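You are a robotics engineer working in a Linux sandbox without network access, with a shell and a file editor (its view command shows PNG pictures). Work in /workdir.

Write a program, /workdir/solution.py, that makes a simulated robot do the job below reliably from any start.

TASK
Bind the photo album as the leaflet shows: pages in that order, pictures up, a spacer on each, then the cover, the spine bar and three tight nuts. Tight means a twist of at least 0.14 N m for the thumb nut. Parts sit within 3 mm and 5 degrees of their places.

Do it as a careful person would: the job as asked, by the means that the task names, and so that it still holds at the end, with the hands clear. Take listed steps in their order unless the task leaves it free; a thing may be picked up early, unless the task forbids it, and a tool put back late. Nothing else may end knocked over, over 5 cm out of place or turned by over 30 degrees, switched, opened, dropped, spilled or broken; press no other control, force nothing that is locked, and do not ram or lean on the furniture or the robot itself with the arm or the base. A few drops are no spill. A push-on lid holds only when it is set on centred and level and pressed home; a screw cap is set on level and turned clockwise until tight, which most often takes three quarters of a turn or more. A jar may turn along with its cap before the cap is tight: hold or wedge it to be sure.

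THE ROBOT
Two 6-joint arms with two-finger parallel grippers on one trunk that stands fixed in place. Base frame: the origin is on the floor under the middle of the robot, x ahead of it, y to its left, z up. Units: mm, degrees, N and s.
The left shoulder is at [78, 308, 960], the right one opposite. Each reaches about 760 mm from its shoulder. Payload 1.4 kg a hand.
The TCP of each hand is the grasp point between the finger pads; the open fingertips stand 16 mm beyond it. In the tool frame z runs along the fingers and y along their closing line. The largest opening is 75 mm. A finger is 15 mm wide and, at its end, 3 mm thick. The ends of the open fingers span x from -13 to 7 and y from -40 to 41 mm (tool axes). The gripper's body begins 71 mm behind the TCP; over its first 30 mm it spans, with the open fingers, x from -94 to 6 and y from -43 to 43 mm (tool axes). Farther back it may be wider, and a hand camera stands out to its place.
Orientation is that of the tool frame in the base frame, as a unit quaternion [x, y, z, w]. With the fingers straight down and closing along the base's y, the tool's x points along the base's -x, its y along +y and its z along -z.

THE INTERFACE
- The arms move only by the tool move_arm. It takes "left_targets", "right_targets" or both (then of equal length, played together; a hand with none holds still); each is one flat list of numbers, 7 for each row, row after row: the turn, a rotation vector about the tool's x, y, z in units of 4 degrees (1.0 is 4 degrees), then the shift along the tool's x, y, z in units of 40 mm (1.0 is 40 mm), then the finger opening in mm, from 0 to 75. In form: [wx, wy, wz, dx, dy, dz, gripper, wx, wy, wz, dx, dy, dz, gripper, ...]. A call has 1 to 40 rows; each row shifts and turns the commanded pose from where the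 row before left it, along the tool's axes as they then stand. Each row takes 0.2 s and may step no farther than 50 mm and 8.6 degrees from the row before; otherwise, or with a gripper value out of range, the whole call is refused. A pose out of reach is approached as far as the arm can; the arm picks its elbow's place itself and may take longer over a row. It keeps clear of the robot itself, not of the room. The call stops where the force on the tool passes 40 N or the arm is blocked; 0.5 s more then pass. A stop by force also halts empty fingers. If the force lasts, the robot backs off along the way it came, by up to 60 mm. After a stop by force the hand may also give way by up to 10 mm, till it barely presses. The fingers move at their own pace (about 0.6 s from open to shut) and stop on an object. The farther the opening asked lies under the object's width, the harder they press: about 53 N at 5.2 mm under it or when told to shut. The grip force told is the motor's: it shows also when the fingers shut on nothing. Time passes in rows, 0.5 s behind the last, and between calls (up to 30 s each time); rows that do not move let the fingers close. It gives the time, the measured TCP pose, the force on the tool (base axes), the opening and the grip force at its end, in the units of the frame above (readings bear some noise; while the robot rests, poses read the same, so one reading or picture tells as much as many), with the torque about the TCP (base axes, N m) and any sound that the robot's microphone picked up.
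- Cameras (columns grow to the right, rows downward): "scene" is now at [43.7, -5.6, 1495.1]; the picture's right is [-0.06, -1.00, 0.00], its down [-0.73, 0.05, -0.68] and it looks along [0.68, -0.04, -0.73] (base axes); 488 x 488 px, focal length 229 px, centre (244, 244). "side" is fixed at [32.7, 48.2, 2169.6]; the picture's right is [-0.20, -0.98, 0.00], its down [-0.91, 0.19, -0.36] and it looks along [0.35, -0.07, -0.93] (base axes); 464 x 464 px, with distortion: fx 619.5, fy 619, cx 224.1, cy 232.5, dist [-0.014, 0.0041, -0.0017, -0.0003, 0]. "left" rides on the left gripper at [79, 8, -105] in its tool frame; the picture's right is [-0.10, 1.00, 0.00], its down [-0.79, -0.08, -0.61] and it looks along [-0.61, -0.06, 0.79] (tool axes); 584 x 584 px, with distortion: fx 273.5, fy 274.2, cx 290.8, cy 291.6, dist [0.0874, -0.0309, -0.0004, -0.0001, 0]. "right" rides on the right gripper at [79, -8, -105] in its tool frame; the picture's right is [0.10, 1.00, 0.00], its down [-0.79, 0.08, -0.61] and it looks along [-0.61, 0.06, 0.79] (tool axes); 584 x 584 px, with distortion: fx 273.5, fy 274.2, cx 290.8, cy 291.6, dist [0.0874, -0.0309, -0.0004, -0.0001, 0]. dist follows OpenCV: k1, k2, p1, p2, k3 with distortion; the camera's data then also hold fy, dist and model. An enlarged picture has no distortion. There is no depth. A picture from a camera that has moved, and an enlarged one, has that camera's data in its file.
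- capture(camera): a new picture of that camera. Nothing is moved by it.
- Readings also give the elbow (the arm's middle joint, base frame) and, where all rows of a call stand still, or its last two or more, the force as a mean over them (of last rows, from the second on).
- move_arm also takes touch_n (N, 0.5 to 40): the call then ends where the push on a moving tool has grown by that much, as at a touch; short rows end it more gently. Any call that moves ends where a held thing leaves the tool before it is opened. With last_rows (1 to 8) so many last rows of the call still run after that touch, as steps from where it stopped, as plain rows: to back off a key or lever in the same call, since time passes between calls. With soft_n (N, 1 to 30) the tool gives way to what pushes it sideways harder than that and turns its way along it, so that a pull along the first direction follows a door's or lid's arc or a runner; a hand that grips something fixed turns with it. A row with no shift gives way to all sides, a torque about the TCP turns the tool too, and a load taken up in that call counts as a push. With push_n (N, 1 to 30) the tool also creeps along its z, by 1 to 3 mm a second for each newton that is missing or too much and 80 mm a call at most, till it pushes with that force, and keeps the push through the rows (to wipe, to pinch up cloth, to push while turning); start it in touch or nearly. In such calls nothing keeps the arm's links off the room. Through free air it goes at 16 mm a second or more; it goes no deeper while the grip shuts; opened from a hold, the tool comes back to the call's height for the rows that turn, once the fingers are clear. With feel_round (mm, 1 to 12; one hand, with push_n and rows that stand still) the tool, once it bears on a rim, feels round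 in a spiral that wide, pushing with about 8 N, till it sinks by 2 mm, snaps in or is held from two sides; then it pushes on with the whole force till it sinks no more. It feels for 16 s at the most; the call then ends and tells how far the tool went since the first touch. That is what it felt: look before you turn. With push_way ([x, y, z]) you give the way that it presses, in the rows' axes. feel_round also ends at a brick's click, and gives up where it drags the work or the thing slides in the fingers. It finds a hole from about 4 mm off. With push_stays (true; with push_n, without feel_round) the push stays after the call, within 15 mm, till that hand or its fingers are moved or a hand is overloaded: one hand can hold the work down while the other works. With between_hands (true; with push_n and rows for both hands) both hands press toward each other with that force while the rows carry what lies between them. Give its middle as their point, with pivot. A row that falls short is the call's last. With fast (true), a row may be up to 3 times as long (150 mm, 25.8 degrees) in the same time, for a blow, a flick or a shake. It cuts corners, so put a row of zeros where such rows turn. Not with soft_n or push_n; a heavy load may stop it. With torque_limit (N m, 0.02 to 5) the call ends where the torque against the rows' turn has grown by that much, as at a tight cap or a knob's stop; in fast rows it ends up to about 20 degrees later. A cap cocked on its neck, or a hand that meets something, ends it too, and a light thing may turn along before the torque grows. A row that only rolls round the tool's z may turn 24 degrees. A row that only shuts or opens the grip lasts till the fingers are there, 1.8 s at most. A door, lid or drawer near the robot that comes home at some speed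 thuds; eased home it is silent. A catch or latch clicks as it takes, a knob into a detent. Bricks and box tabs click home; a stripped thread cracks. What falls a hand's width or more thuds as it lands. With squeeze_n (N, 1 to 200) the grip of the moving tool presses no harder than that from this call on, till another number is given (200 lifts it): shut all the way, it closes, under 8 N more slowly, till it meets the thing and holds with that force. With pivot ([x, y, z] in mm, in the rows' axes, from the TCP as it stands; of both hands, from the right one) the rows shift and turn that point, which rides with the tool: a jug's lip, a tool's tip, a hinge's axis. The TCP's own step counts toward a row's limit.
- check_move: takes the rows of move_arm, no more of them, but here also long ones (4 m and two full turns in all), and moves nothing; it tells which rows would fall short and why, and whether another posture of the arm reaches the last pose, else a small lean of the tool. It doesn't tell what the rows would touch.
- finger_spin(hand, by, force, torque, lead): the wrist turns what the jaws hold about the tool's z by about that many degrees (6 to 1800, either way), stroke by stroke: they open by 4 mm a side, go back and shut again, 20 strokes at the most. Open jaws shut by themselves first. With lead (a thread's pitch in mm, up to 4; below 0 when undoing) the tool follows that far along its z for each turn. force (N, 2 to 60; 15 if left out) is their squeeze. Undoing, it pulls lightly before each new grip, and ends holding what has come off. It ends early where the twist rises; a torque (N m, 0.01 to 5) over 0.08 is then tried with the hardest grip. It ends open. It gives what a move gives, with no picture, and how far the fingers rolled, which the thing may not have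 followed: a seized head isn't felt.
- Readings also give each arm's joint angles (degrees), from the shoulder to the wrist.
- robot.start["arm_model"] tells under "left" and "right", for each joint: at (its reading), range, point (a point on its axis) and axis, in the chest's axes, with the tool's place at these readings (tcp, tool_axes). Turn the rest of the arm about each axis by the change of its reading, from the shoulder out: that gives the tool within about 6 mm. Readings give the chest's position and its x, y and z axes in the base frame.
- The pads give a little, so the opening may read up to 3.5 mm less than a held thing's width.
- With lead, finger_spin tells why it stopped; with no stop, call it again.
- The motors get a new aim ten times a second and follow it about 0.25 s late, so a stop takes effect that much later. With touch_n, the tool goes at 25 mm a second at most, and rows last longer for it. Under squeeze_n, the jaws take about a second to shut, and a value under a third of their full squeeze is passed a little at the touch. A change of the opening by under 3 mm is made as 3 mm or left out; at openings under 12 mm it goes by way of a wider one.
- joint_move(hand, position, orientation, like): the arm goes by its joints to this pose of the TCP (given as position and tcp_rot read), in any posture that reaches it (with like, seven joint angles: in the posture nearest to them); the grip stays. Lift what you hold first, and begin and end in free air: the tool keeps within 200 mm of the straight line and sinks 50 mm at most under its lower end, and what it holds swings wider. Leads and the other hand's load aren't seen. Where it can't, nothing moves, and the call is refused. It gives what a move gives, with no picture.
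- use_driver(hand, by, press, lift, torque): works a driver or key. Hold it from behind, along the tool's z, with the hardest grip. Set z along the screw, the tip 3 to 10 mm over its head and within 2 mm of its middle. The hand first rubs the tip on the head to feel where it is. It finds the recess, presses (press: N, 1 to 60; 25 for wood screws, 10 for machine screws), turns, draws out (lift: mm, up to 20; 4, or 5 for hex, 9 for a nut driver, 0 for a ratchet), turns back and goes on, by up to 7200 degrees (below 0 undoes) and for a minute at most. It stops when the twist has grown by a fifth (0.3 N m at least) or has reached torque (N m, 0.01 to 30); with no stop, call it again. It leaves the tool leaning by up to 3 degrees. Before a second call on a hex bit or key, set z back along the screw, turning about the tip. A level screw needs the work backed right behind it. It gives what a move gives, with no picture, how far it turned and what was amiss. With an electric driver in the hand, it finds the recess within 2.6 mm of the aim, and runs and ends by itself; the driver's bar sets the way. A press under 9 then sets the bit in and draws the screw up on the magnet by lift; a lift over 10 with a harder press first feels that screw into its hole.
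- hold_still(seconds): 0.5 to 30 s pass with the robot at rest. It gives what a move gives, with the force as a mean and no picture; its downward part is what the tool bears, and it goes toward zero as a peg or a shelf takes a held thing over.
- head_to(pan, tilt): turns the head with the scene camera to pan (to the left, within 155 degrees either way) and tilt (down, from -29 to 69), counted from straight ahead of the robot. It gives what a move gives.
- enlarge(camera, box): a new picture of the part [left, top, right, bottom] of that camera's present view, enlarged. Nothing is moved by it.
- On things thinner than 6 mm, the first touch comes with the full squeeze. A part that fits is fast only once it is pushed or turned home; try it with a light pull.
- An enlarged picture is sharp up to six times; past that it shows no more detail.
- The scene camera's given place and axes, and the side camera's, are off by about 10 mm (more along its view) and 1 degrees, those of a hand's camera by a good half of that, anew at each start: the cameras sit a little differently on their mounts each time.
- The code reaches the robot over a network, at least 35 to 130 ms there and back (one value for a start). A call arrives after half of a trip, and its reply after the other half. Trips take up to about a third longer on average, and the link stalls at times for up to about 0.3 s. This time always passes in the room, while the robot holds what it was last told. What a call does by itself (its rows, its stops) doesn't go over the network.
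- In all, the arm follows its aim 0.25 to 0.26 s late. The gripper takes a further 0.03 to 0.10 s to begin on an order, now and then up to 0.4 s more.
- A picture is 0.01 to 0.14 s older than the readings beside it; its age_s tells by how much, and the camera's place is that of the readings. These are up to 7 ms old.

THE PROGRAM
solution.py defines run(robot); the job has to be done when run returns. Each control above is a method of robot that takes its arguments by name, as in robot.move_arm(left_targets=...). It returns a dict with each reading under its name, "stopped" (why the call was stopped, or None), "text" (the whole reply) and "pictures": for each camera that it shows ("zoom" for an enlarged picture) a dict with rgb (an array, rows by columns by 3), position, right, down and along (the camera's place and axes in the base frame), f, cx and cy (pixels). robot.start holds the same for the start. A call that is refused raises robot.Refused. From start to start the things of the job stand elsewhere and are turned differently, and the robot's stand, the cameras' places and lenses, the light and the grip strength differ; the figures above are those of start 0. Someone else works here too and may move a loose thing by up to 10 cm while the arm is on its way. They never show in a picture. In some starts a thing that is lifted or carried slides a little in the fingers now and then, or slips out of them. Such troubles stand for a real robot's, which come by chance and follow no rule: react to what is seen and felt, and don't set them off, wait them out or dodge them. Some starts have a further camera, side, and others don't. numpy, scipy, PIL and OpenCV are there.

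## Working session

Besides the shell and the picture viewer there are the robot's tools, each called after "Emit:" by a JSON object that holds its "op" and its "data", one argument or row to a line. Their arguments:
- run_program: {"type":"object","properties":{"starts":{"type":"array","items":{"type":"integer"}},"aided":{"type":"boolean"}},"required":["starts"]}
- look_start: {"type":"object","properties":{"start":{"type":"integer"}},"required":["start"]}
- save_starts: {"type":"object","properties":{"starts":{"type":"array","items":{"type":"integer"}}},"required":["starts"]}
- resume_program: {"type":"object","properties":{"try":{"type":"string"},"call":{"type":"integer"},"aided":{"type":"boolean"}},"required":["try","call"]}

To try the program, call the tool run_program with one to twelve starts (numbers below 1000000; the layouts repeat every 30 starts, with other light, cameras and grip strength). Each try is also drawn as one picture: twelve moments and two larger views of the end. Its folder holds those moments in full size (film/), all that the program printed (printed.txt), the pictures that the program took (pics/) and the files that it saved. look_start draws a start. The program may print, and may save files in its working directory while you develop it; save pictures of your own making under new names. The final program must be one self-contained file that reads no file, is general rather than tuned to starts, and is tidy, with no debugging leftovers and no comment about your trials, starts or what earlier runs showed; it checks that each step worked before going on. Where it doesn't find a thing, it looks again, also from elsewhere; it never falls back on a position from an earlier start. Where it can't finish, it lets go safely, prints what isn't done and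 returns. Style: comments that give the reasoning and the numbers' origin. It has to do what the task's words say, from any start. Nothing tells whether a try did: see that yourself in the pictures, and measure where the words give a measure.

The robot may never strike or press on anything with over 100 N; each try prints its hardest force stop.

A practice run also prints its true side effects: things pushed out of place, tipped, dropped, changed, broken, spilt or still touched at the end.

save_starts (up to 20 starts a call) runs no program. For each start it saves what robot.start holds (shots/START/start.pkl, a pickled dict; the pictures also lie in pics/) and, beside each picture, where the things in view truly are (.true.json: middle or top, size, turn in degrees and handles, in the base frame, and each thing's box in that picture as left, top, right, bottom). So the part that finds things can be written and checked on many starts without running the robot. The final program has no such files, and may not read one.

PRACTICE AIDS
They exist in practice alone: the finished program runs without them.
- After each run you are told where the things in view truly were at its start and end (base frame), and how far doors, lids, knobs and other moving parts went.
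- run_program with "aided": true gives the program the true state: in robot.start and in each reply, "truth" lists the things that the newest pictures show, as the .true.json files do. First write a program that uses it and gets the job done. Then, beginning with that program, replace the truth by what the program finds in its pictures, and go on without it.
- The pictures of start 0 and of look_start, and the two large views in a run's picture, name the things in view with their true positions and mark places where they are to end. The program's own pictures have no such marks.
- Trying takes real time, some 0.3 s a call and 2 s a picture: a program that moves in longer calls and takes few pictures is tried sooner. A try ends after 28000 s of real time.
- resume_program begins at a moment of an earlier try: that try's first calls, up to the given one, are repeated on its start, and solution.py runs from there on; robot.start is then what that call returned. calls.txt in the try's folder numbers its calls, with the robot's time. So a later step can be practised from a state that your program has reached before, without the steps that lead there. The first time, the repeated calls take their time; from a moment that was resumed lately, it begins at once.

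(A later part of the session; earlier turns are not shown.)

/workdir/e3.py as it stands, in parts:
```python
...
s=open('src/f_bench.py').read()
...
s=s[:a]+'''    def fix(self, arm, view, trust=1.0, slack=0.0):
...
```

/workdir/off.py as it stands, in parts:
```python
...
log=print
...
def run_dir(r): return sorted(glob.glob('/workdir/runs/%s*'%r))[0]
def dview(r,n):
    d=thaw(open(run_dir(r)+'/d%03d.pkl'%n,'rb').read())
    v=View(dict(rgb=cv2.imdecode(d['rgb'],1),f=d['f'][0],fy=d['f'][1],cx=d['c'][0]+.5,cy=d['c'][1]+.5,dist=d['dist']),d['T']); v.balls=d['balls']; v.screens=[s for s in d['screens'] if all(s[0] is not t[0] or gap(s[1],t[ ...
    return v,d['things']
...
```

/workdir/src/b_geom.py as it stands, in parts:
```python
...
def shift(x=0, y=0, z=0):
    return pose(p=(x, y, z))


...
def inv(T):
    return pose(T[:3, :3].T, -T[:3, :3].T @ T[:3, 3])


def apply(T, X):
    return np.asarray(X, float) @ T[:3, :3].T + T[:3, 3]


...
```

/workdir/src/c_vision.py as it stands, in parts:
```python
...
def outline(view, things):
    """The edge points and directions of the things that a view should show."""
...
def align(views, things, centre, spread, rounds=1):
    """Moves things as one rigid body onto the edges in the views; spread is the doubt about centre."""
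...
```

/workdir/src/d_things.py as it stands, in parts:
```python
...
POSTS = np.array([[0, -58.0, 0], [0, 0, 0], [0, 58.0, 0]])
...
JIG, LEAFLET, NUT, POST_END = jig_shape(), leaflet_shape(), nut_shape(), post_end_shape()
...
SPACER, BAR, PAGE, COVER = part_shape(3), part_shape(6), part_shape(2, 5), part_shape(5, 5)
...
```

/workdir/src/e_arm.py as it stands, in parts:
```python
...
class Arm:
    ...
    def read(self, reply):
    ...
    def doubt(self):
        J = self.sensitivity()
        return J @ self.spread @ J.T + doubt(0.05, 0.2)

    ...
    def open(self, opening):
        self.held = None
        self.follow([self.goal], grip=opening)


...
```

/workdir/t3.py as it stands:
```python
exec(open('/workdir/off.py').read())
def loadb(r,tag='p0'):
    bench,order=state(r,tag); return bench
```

```bash
cd /workdir; cat > t.py <<'E'
exec(open('/workdir/t3.py').read())
def fixes(r):
    L=open(run_dir(r)+'/log.txt').read().split('\n'); on=False
    for i,l in enumerate(L):
        if l.startswith('=== NUT'): on=True
        if on and l.startswith('  fix') and L[i+1].startswith('    #'): yield int(L[i+1].split()[1]), float(l.split()[2]), l.split()[1]
for r in sys.argv[1:]:
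    r='034_start'+r; b=loadb(r,'p14')
    for n,q,side in fixes(r):
        v,th=dview(r,n)
        if any(s is JIG or s is NUT for s,_ in th) or q==0: continue
        arm=b.left if side=='left' else b.right
        c=(v.T@inv(arm.mount))[:3,3]
        if c[2]<30: continue
        marks=[(s,shift(*POSTS[np.argmin(abs(POSTS[:,1]-T[1,3]))]+(0,0,41 if s is POST_END else 40))) for s,T in th]
        p=POSTS[np.argmin(abs(POSTS[:,1]-c[1]))]+(0,0,50)
        scr=v.screens; out=[]
        for rounds,d in ((1,1.7),(2,1.7),(3,1.7),(2,2.5)):
            f=align([v],marks,c,doubt(.25,d),rounds); out+=[round(f.quality,2),(apply(f.move,p)-p).round(1)]
        v.screens=[s for s in scr if s[0] is not BAR]
        f1=align([v],marks+[(BAR,shift(z=35))],c,doubt(.25,1.7),2)
        v.screens=[(s,f1.move@T) if s is not NUT or T[2,3]<42 else (s,T) for s,T in scr]
        f2=align([v],[(s,f1.move@T) for s,T in marks],c,doubt(.2,1),2)
        print(r[-2:],n,len(marks),len(outline(v,marks)[0]),'old',q,*out,'bar',round(f2.quality,2),(apply(f2.move@f1.move,p)-p).round(1))
E
python t.py 71 76 83 88 77 60 80
```

```text
71 261 3 58 old 0.33 0.45 [-1.   0.  -2.2] 0.45 [-1.   0.  -2.3] 0.33 [-0.6 -0.  -0.5] 0.27 [-0.9  0.1 -0.6] bar 0.57 [-1.3  0.1 -2.8]
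71 268 3 72 old 0.47 0.48 [-0.6  0.2 -2. ] 0.34 [-0.4  0.2 -0.2] 0.44 [-0.6  0.2 -2. ] 0.34 [-0.4  0.2 -0. ] bar 0.59 [-1.   0.2 -2.5]
71 270 3 66 old 0.34 0.56 [-0.1  0.4 -1.3] 0.57 [-0.1  0.4 -1.3] 0.57 [-0.1  0.4 -1.3] 0.57 [ 0.   0.4 -1.4] bar 0.59 [-0.3  0.4 -1.5]
71 277 3 63 old 0.41 0.42 [-1.  -0.3 -1.8] 0.4 [-1.  -0.3 -1.8] 0.42 [-0.9 -0.4 -1.8] 0.45 [-0.7 -0.5 -2.1] bar 0.56 [-1.4 -0.5 -2.3]
71 279 3 67 old 0.63 0.56 [ 0.1 -0.2 -0.6] 0.62 [ 0.2 -0.2 -0.7] 0.58 [ 0.2 -0.2 -0.6] 0.59 [ 0.1 -0.2 -0.7] bar 0.55 [-0.8 -0.3 -0.7]
71 286 3 35 old 0.22 0.36 [ 0.2  0.6 -1.2] 0.33 [ 0.4  0.3 -0.5] 0.29 [ 0.2  0.3 -0.4] 0.0 [ 1.2  0.7 -1. ] bar 0.4 [ 0.   1.4 -2. ]
76 235 3 81 old 0.32 0.51 [-0.3  0.6 -1.2] 0.34 [-0.2  0.5  0.7] 0.5 [-0.3  0.6 -1.2] 0.32 [-0.3  0.5  0.8] bar 0.55 [-1.4  1.2 -1.5]
76 242 3 83 old 0.34 0.52 [-0.3  0.4 -1.2] 0.35 [-0.1  0.5 -0.2] 0.53 [-0.3  0.4 -1.2] 0.53 [-0.3  0.4 -1.2] bar 0.5 [-1.3  1.1 -1.4]
76 249 3 97 old 0.5 0.48 [-0.4  0.2 -1. ] 0.49 [-0.5  0.1 -1. ] 0.49 [-0.4  0.2 -1. ] 0.5 [-0.5  0.2 -1. ] bar 0.59 [-0.7  0.4 -1.7]
76 251 3 80 old 0.61 0.6 [ 0.   0.4 -0.5] 0.59 [-0.   0.4 -0.4] 0.6 [ 0.1  0.4 -0.5] 0.59 [ 0.   0.4 -0.5] bar 0.58 [-0.2  0.5 -1.1]
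76 253 3 51 old 0.52 0.53 [-0.3 -0.1 -0.4] 0.54 [-0.3 -0.2 -0.4] 0.54 [-0.3 -0.1 -0.4] 0.52 [-0.4 -0.2 -0.4] bar 0.61 [-0.6 -0.3 -0.9]
76 260 2 42 old 0.6 0.59 [-0.4 -0.1 -0.4] 0.59 [-0.4 -0.  -0.4] 0.61 [-0.5 -0.  -0.4] 0.62 [-0.6 -0.1 -0.4] bar 0.55 [-0.4  0.1 -2.1]
83 237 3 63 old 0.42 0.38 [-0.1  0.1 -1. ] 0.42 [-0.1  0.2 -1. ] 0.4 [-0.1  0.2 -1.1] 0.45 [ 0.2  0.1 -0.3] bar 0.59 [ 0.2 -0.1 -1.6]
83 239 3 67 old 0.32 0.51 [-0.2 -0.3 -0.6] 0.44 [-0.  -0.3 -0.6] 0.45 [-0.2 -0.3 -0.5] 0.29 [0.  0.5 1. ] bar 0.59 [ 0.4 -0.4 -0.9]
83 246 3 67 old 0.39 0.38 [-0.2  0.1 -0.6] 0.38 [-0.2  0.1 -0.6] 0.34 [-0.2  0.1 -0.5] 0.19 [0.9 1.8 0.2] bar 0.6 [ 0.5 -0.3 -1.3]
83 253 3 65 old 0.49 0.5 [ 0.1 -0.4 -0.8] 0.5 [ 0.1 -0.4 -0.8] 0.5 [ 0.1 -0.4 -0.8] 0.51 [ 0.2 -0.4 -1. ] bar 0.6 [ 0.3 -0.6 -1.2]
83 255 3 57 old 0.55 0.5 [-0.1  0.7 -0.4] 0.5 [-0.1  0.7 -0.4] 0.52 [-0.2  0.7 -0.4] 0.6 [-0.2  0.7 -0.4] bar 0.6 [ 0.6  0.6 -0.7]
83 257 3 50 old 0.65 0.61 [ 0.   0.2 -0.7] 0.36 [0.6 0.4 0.3] 0.64 [-0.3 -0.3 -0.7] 0.39 [1.  0.3 0.2] bar 0.65 [-0.1 -0.3 -0.9]
83 263 2 34 old 0.74 0.74 [-0.3 -0.1 -0.4] 0.73 [-0.3 -0.1 -0.5] 0.73 [-0.3 -0.1 -0.5] 0.39 [0.4 0.4 0.6] bar 0.6 [-0.4  0.5 -1.6]
88 248 3 92 old 0.36 0.55 [-0.1  0.3 -1.3] 0.36 [-0.2  0.2  0.4] 0.55 [-0.1  0.3 -1.3] 0.56 [-0.1  0.3 -1.3] bar 0.52 [-0.6  0.6 -1.8]
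88 256 3 97 old 0.59 0.59 [-0.1  0.3 -1. ] 0.58 [-0.1  0.3 -1. ] 0.59 [-0.1  0.3 -1. ] 0.61 [-0.1  0.3 -1. ] bar 0.52 [-0.4  0.6 -1.6]
88 258 3 95 old 0.66 0.64 [ 0.4 -0.3 -0.5] 0.65 [ 0.5 -0.3 -0.5] 0.66 [ 0.4 -0.3 -0.4] 0.65 [ 0.5 -0.3 -0.5] bar 0.61 [ 0.5 -0.3 -0.5]
88 260 3 63 old 0.59 0.6 [-0.8 -0.2 -0.1] 0.59 [-0.5 -0.2 -0.2] 0.59 [-0.6 -0.3 -0.2] 0.61 [-0.6 -0.2 -0.2] bar 0.56 [-0.2  0.2 -1. ]
88 268 2 51 old 0.65 0.66 [ 0.3 -0.4 -0.2] 0.65 [ 0.3 -0.4 -0.2] 0.66 [ 0.3 -0.4 -0.2] 0.66 [ 0.4 -0.4 -0.2] bar 0.59 [-0.5  0.2 -1.3]
77 231 3 93 old 0.56 0.56 [ 0.1 -0.9  0. ] 0.54 [ 0.5 -0.6 -0.2] 0.55 [ 0.2 -0.7 -0. ] 0.53 [ 0.4 -0.8 -0.1] bar 0.52 [ 0.3 -0.8 -0.1]
77 233 3 100 old 0.52 0.51 [0.1 0.  0.4] 0.52 [0.2 0.  0.4] 0.52 [0.2 0.  0.4] 0.53 [ 0.1 -0.   0.4] bar 0.53 [0.1 0.  0.4]
77 235 3 78 old 0.54 0.55 [-0.3  0.  -0.7] 0.57 [-0.1  0.1 -0.6] 0.49 [-0.2  0.1 -0.6] 0.44 [-0.1  0.2 -0.6] bar 0.52 [-0.2 -0.6 -0.8]
77 244 2 64 old 0.61 0.62 [ 0.  -0.2  0.2] 0.61 [-0.1 -0.3  0.2] 0.62 [ 0.1 -0.2  0.1] 0.61 [ 0.1 -0.2  0.1] bar 0.6 [-0.1 -0.2 -0. ]
77 251 2 54 old 0.56 0.57 [ 0.5 -0.   0.3] 0.54 [0.6 0.  0.3] 0.53 [0.6 0.  0.3] 0.59 [0.7 0.1 0.3] bar 0.49 [ 0.4 -0.3 -1.4]
77 254 2 60 old 0.52 0.51 [ 0.4  0.4 -0.3] 0.51 [ 0.3  0.3 -0.2] 0.51 [ 0.4  0.4 -0.3] 0.51 [-0.4  0.  -0.1] bar 0.55 [-0.4 -0.6 -1.7]
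60 245 3 45 old 0.56 0.54 [0.7 1.9 1.6] 0.47 [0.6 1.  1.8] 0.54 [0.7 2.  1.6] 0.57 [1.4 2.4 1.3] bar 0.53 [0.6 2.  1.2]
60 247 3 88 old 0.55 0.55 [ 0.1  0.2 -0.2] 0.55 [ 0.1  0.2 -0.2] 0.55 [ 0.1  0.2 -0.2] 0.53 [-0.1  0.2 -0.2] bar 0.56 [ 0.   0.1 -0.2]
60 249 3 78 old 0.49 0.47 [ 0.   0.2 -0.4] 0.48 [-0.1  0.1 -0.3] 0.49 [ 0.   0.3 -0.4] 0.47 [ 0.8  0.6 -0.6] bar 0.58 [-0.4 -0.3 -0.6]
60 256 2 66 old 0.56 0.56 [ 0.1  0.2 -0.2] 0.56 [ 0.1  0.3 -0.2] 0.56 [ 0.1  0.3 -0.2] 0.58 [ 0.3  0.5 -0.3] bar 0.6 [-0.1  0.3 -0.6]
60 262 2 63 old 0.52 0.53 [0.4 0.1 0.1] 0.54 [0.5 0.  0.1] 0.53 [0.5 0.  0.1] 0.54 [0.6 0.1 0.1] bar 0.49 [ 0.4 -0.   0. ]
80 236 3 44 old 0.61 0.61 [0.6 0.9 1.2] 0.59 [0.7 1.2 1. ] 0.6 [0.6 1.  1.1] 0.59 [0.8 1.3 1. ] bar 0.61 [0.8 1.3 0.9]
80 238 3 101 old 0.62 0.63 [ 0.6 -0.3 -0.3] 0.63 [-0.1 -0.7 -0.1] 0.62 [ 0.6 -0.3 -0.3] 0.61 [ 0.1 -0.5 -0.1] bar 0.61 [ 0.5 -0.4 -0.3]
80 240 3 77 old 0.61 0.59 [ 0.3  1.1 -0.3] 0.59 [-0.   0.6 -0.2] 0.6 [ 0.2  0.9 -0.2] 0.59 [ 0.1  0.8 -0.2] bar 0.56 [ 0.4  1.3 -0.5]
80 247 2 58 old 0.5 0.42 [-0.1  0.2 -0.2] 0.5 [0.1 0.4 0.3] 0.5 [0.2 0.4 0.3] 0.47 [ 0.  -0.2  0.4] bar 0.47 [-0.2  0.1 -0.9]
```

```bash
cd /workdir; for r in 60 64 68 71 76 77 80 83 88; do echo == $r; grep -A4 "^peck" runs/034_start$r/log.txt | grep "^peck" | cut -c1-60 > /tmp/a; grep -A6 "^peck" runs/034_start$r/log.txt | grep "nut at" | cut -c1-40 > /tmp/b; paste /tmp/a /tmp/b; done; echo; for r in 60 76 77 80; do echo == $r; ./lg 034_start$r | awk '/CHECKPOINT n3/{f=1} f' | grep "^stroke\|=== NUT\|nut at" | cut -c1-44 | tr '\n' ' ' | sed 's/=== /\n/g' | sed 's/clock[^s]*//; s/stroke//g; s/stops//g; s/turned//g' | cut -c1-260; echo; done
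```

```text
== 60
peck 0 [ 0.55  0.01 44.64] [2.1 1.3 2.3]	  nut at [ 1.18  0.16 45.24] [-0.01 -0.2
peck 0 [ 0.36 -1.08 49.97] [-6.1 -4.1  1.6]	  nut at [ 0.26  0.52 45.28] [ 0.02 -0.3
peck 0 [-0.01 -0.21 46.15] [ 4.4 -3.2  2.4]	  nut at [ 0.24 -0.01 46.42] [ 0.11 -0.0
== 64
peck 0 [ 0.34  0.68 45.6 ] [-2.5 -1.3  1.9]	  nut at [-0.25  0.02 45.52] [ 0.07 -0.0
== 68
peck 0 [ 0.22  0.62 45.92] [ 5.1  3.1 -0.5]	  nut at [ 0.26  0.22 45.43] [-0.03 -0.3
peck 0 [ 2.61  1.28 50.06] [-6.2  3.   1.4]	  nut at [ 4.93 -1.33 50.53] [-0.11 -1. 
peck 0 [ 0.76  0.91 45.76] [ 5.1 -3.1  1.7]	  nut at [ 0.29 -0.05 45.25] [-0.14 -0.2
== 71
peck 0 [-0.79  0.56 45.97] [-7.6  3.9  0.7]	
== 76
peck 0 [ 0.45 -0.33 46.04] [-0.4  0.5  1.3]	  nut at [ 0.62 -0.16 45.26] [-0.09 -0.1
peck 0 [ 0.75 -0.93 46.52] [ 5.1 -2.1  0. ]	  nut at [ 0.78 -0.43 45.53] [-0.17 -0.0
peck 0 [ 0.43  0.16 45.44] [-7.2  1.9  2. ]	  nut at [ 1.03 -0.17 46.05] [ 0.14 -0.0
== 77
peck 0 [-0.41 -0.02 45.74] [2.3 1.1 1.4]	  nut at [-0.29 -0.35 45.91] [-0.01 -0.1
peck 0 [ 2.97  0.52 49.8 ] [-1.3 -0.9  2. ]	  nut at [ 4.6   0.19 50.41] [ 0.19 -0.6
peck 0 [-0.09  0.43 45.37] [-9.9  6.6 -0.2]	  nut at [-0.02  0.86 45.67] [-0.09 -0.2
peck 0 [ 2.06 -2.05 50.08] [-7.5  3.4  1. ]	  nut at [ 4.66 -1.13 51.16] [ 0.1  -1.0
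peck 0 [ 0.07 -0.14 45.46] [-4.7  2.9  2.2]	  nut at [ 0.04 -0.03 46.29] [ 0.08 -0.2
== 80
peck 0 [ 1.55  1.48 49.05] [1.  0.6 2.1]	  nut at [ 1.13  0.2  45.19] [-0.14 -0.2
peck 0 [ 0.23  0.18 46.32] [-6.9 -3.6  0.2]	  nut at [ 0.24  0.21 45.82] [ 0.03 -0.1
peck 0 [ 0.38 -1.13 45.74] [-1.9  1.8  1.8]	  nut at [ 0.68 -0.24 46.04] [0.19 0.05 
== 83
peck 0 [ 1.63  0.83 49.32] [-3.8  3.  -0.4]	  nut at [ 0.94  0.64 45.1 ] [-0.11 -0.2
peck 0 [ 1.19  0.17 49.35] [ 2.2 -1.6  2.4]	  nut at [ 0.41 -0.08 45.61] [-0.31 -0.2
== 88
peck 0 [ 0.84  0.36 45.48] [-3.  -0.3  2.2]	  nut at [ 1.37  0.51 44.92] [ 0.14 -0.3
peck 0 [ 4.79  0.16 50.06] [ 4.8 -2.   4.5]	  nut at [ 5.61 -0.11 50.76] [-0.08 -1.1
peck 0 [ 0.2   0.59 45.33] [-9.5  3.2  0.8]	  nut at [ 0.18 -0.05 45.71] [-0.14 -0.1

== 60

NUT 0  0  1  24 6.12 [ -0.32 -58.  1  2  4 6.13 [ -0.15 -58.4   nut at [ -0.37 -58.5   40.24] 
NUT 1  0  1  17 6.48 [-0.19 -0.04  1  2  15 6.52 [-0.47 -0.07   nut at [-0.05  0.04 39.99] 
NUT 2  0  1  5 6.57 [ 0.07 57.86   1  2  24 6.64 [ 0.32 56.88   nut at [ 0.85 57.38 39.73] 

== 76

NUT 0  0  1  8 6.06 [ -0.15 -58.0  1  2  7 6.08 [  0.34 -58.4   nut at [ -0.36 -58.33  40.25] 
NUT 1  0  1  48 6.44 [ 0.17 -0.03  1  2  7 6.46 [ 0.57 -0.23    nut at [ 0.29 -0.33 39.84] 
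NUT 2  0  1  38 6.69 [ 0.13 58.    1  2  12 6.72 [ 0.8  57.8    nut at [ 0.84 57.57 39.76] 

== 77

NUT 0  0  1  53 6.32 [ -0.13 -58.  1  2  12 6.35 [  1.49 -58.   nut at [  0.01 -58.16  39.89] 
NUT 1  0  1  35 6.36 [ 0.02  0.13  1  2  5 6.37 [-0.08 -0.19    nut at [ 0.16 -0.01 39.86] 
NUT 2  0  1  23 6.52 [ 0.23 57.94  1  2  19 6.58 [ 0.11 57.67   nut at [ 0.21 57.89 39.93] 

== 80

NUT 0  0  1  23 6.09 [  0.05 -57.  1  2  3 6.1 [  0.93 -57.86   nut at [  0.39 -58.15  40.02] 
NUT 1  0  1  57 6.53 [-0.04 -0.07  1  2  3 6.54 [ 0.56 -0.07    nut at [ 0.31  0.41 39.8 ] 
NUT 2  0  1  10 6.77 [ 0.04 57.71  1  2  11 6.8 [ 0.41 56.3     nut at [ 0.87 57.15 39.76] 
```

```bash
cd /workdir; ./lg 034_start69 | awk '/=== PART 12/{f=1} /TROUBLE/{f=0} f' | cut -c1-230 | head -60
```

```text
=== PART 12 cover clock 674.3 call 506
way cover [-35.   77.    2.5] -156 [2. 0. 0.] 8.0
  locate cover [0.77] [ 0.16  0.12  0.04 -0.51  0.13 -1.87] [0.58 0.57 0.11 3.49 0.47 2.21] #203
  locate cover [0.77] [ 0.03  0.03  0.   -0.03  0.05 -0.14] [0.35 0.4  0.1  0.99 0.43 0.95] #204
at grasp [-0.14 -0.1  -0.21  0.55 -0.67  0.7 ] [-8.8 -1.5 -1.2]
shut 4.3 50.1 [-0.08 -0.17  0.11  2.26 -0.5   0.82] [-2.1 -0.4  0.6]
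lifted 4.3 [6.  1.6 3.5]
  locate cover [0.85] [-0.3   0.28 -0.94  1.7  -5.24 -4.4 ] [0.11 0.17 0.14 1.12 0.15 0.93] #205
  locate cover [0.77] [-0.32  0.23  0.05 -2.   -0.19 -0.26] [0.31 0.32 0.42 1.21 0.65 0.33] #206
at grasp [ 0.11 -0.09 -0.04  0.32  0.26 -0.3 ] [-3.5  0.5  0.5]
shut 4.3 49.8 [-0.08 -0.02 -0.04  0.33  0.26 -0.17] [-2.1  0.3  0.4]
  fix left 0.46 [ 0.03 -0.   -0.01  0.06 -0.08  0.39] [0.14 0.15 0.12 0.45 0.31 0.33] #207
  locate cover [0.8  0.63] [ 0.22 -0.1   0.42 -2.28  0.73 -0.5 ] [0.21 0.08 0.13 0.2  0.13 0.1 ] #208 #209
high holes [-2.5   1.96 75.25 -2.89  1.96 77.41 -3.28  1.95 79.58] F [-2.3 -1.   1.1] q [ -2.  58. 111. -75.  22.  91.] open 4.3
  fix left 0.5 [ 0.04  0.02  0.   -0.37  0.1  -0.35] [0.12 0.13 0.11 0.38 0.26 0.26] #210
  locate cover [0.78 0.64] [-0.04 -0.07 -0.01  0.67  0.01  0.06] [0.19 0.08 0.12 0.18 0.12 0.1 ] #211 #212
hover holes [ 0.97 -0.18 59.57  1.05 -0.18 61.59  1.13 -0.18 63.61] F [-1.1  0.4  0.6] q [ -2.  61. 108. -76.  21.  91.] open 4.3
   in 0 [-0.02  0.28 -0.1  -0.34 -0.2  -0.02] [52.21 54.22 56.22] [-1.7 -0.2  0.9]
   in 1 [ 0.1  -0.12  0.08  0.02  0.02  0.11] [44.69 46.82 48.95] [-1.7  0.   2.4]
   in 2 [ 0.1  -0.25  0.07 -0.23 -0.17  0.1 ] [40.08 42.21 44.33] [-1.4  0.6  3.9]
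  fix left 0.55 [ 0.05 -0.03 -0.03 -0.26  0.13  0.21] [0.12 0.1  0.1  0.38 0.23 0.2 ] #213
  locate cover [0.35 0.71] [-0.07  0.68 -0.05  4.75  0.79 -4.99] [0.24 0.1  0.14 0.19 0.13 0.13] #214 #215
seen holes [ 3.8   0.61 34.7   3.93  0.61 36.82  4.06  0.61 38.94] F [-1.2  0.6  0.1] q [ -2.  65. 107. -79.  22.  91.] open 4.3
  fix left 0.51 [ 0.04 -0.03 -0.05 -0.23  0.17 -0.04] [0.13 0.13 0.11 0.41 0.28 0.27] #216
  locate cover [0.31 0.69] [-0.11 -0.04 -0.07  0.13  0.07 -0.37] [0.2  0.1  0.12 0.18 0.12 0.12] #217 #218
hover holes [-0.62  0.61 57.56 -0.74  0.62 59.32 -0.86  0.63 61.09] F [-0.9  0.8  1.2] q [ -2.  61. 111. -79.  22.  91.] open 4.3
   in 0 [ 0.01  0.08 -0.06 -0.23  0.43  0.01] [51.79 53.83 55.86] [-4.7 -0.3  2.8]
   in 1 [ 0.17  0.17  0.11  0.55 -0.93  0.18] [45.69 47.89 50.09] [-2.6  1.2  2.2]
   in 2 [ 0.17 -0.22 -0.1   0.45 -0.63  0.18] [43.6 45.8 48. ] [-4.5 -1.4  5.4]
   in 3 [ 0.18 -0.72  0.01  0.68 -0.51  0.18] [43.82 46.03 48.23] [-1.5 -0.5  1.5]
   in 4 [ 0.17 -0.76 -0.09  0.2  -0.32  0.17] [43.78 45.97 48.17] [-0.3 -0.8  0.2]
   in 5 [ 0.17 -0.93 -0.09 -0.84  0.16  0.17] [44.11 46.3  48.49] [ 0.6 -0.4 -0.5]
   in 6 [ 0.16 -0.66 -0.19  0.15  0.07  0.16] [43.6  45.78 47.96] [-2.9 -1.1  0.5]
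   in 7 [ 0.2  -0.84 -0.07 -0.13  0.34  0.2 ] [43.49 45.72 47.94] [ 1.1 -1.3  0.9]
   in 8 [ 0.18 -0.99  0.23 -0.34  0.64  0.18] [43.57 45.77 47.97] [1.3 0.7 0.2]
   in 9 [ 0.19 -0.81 -0.25 -0.15  0.13  0.19] [43.48 45.7  47.91] [-0.6  0.6  0.6]
   in 10 [ 0.21 -1.17  0.19  0.11  0.41  0.21] [43.66 45.89 48.12] [ 1.7  0.2 -0.2]
   in 11 [ 0.2  -0.99  0.06  0.02 -0.1   0.2 ] [43.26 45.49 47.71] [-1.8  0.2  1.4]
   in 12 [ 0.19 -0.9  -0.05 -0.11 -0.22  0.2 ] [43.53 45.75 47.98] [-1.1 -0.3  1.7]
   in 13 [ 0.2  -0.97 -0.02 -0.24 -0.19  0.2 ] [43.66 45.88 48.11] [ 1.4  0.3 -0.1]
   in 14 [ 0.19 -0.82 -0.13 -0.01 -0.31  0.19] [43.51 45.72 47.94] [-1.8 -0.2 -0.2]
   in 15 [ 0.19 -0.79 -0.09  0.03  0.04  0.19] [43.23 45.45 47.67] [-0.1 -1.2  0.4]
  fix left 0.52 [-0.03 -0.02 -0.03 -0.2  -0.28 -0.16] [0.13 0.12 0.11 0.43 0.26 0.23] #219
  locate cover [0.28 0.68] [ 0.02 -0.29  0.04 -0.28 -0.07  0.29] [0.25 0.11 0.14 0.19 0.11 0.13] #220 #221
seen holes [-0.29 -0.18 43.77 -0.36 -0.19 45.98 -0.42 -0.2  48.19] F [-0.1  0.2 -0.3] q [ -2.  63. 109. -80.  22.  90.] open 4.3
  fix left 0.51 [-0.01  0.02  0.03  0.36 -0.   -0.18] [0.13 0.13 0.11 0.4  0.27 0.28] #222
  locate cover [0.32 0.69] [-0.    0.15 -0.03 -0.06  0.34 -0.33] [0.2  0.1  0.12 0.18 0.12 0.12] #223 #224
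hover holes [-0.18  0.09 55.6  -0.13  0.08 57.77 -0.08  0.08 59.94] F [-1.7 -0.8  0.4] q [ -2.  60. 111. -77.  22.  90.] open 4.3
   in 0 [-0.12  0.01 -0.05 -0.42  0.01 -0.12] [54.15 56.05 57.95] [-1.7 -0.3  0.3]
   in 1 [-0.02 -0.    0.28  0.33  0.46 -0.02] [43.67 45.67 47.68] [-3.7  0.2  3.4]
   in 2 [ 0.02 -0.92 -0.04  0.99  0.14  0.02] [43.44 45.48 47.53] [-2.1 -0.1  1. ]
   in 3 [ 0.06 -1.47  0.15  0.63  0.35  0.06] [43.29 45.38 47.46] [ 2.9  0.1 -0.9]
   in 4 [ 0.06 -1.42  0.12  0.4   0.32  0.06] [42.94 45.02 47.1 ] [-0.5 -0.7  0.4]
   in 5 [ 0.06 -1.39  0.15  0.3   0.35  0.06] [42.84 44.93 47.01] [0.6 0.5 0.1]
   in 6 [ 0.07 -1.37  0.1   0.45 -0.12  0.06] [42.83 44.92 47.01] [-2.   1.   1.3]
   in 7 [ 0.06 -1.39 -0.02 -0.01 -0.26  0.06] [43.14 45.23 47.31] [ 1.9 -0.7  0.3]
   in 8 [ 0.06 -1.33  0.13 -0.06 -0.1   0.06] [42.89 44.97 47.06] [-0.6 -0.2  2.8]
   in 9 [ 0.07 -1.25  0.07 -0.03 -0.16  0.07] [42.72 44.81 46.9 ] [-0.9  0.3  1.5]
   in 10 [ 0.05 -1.29  0.07 -0.02  0.28  0.05] [42.96 45.04 47.11] [ 0.1 -1.1 -0.5]
   in 11 [ 0.06 -1.33  0.13  0.25  0.32  0.06] [43.05 45.14 47.22] [-0.4  0.9  1.1]
```

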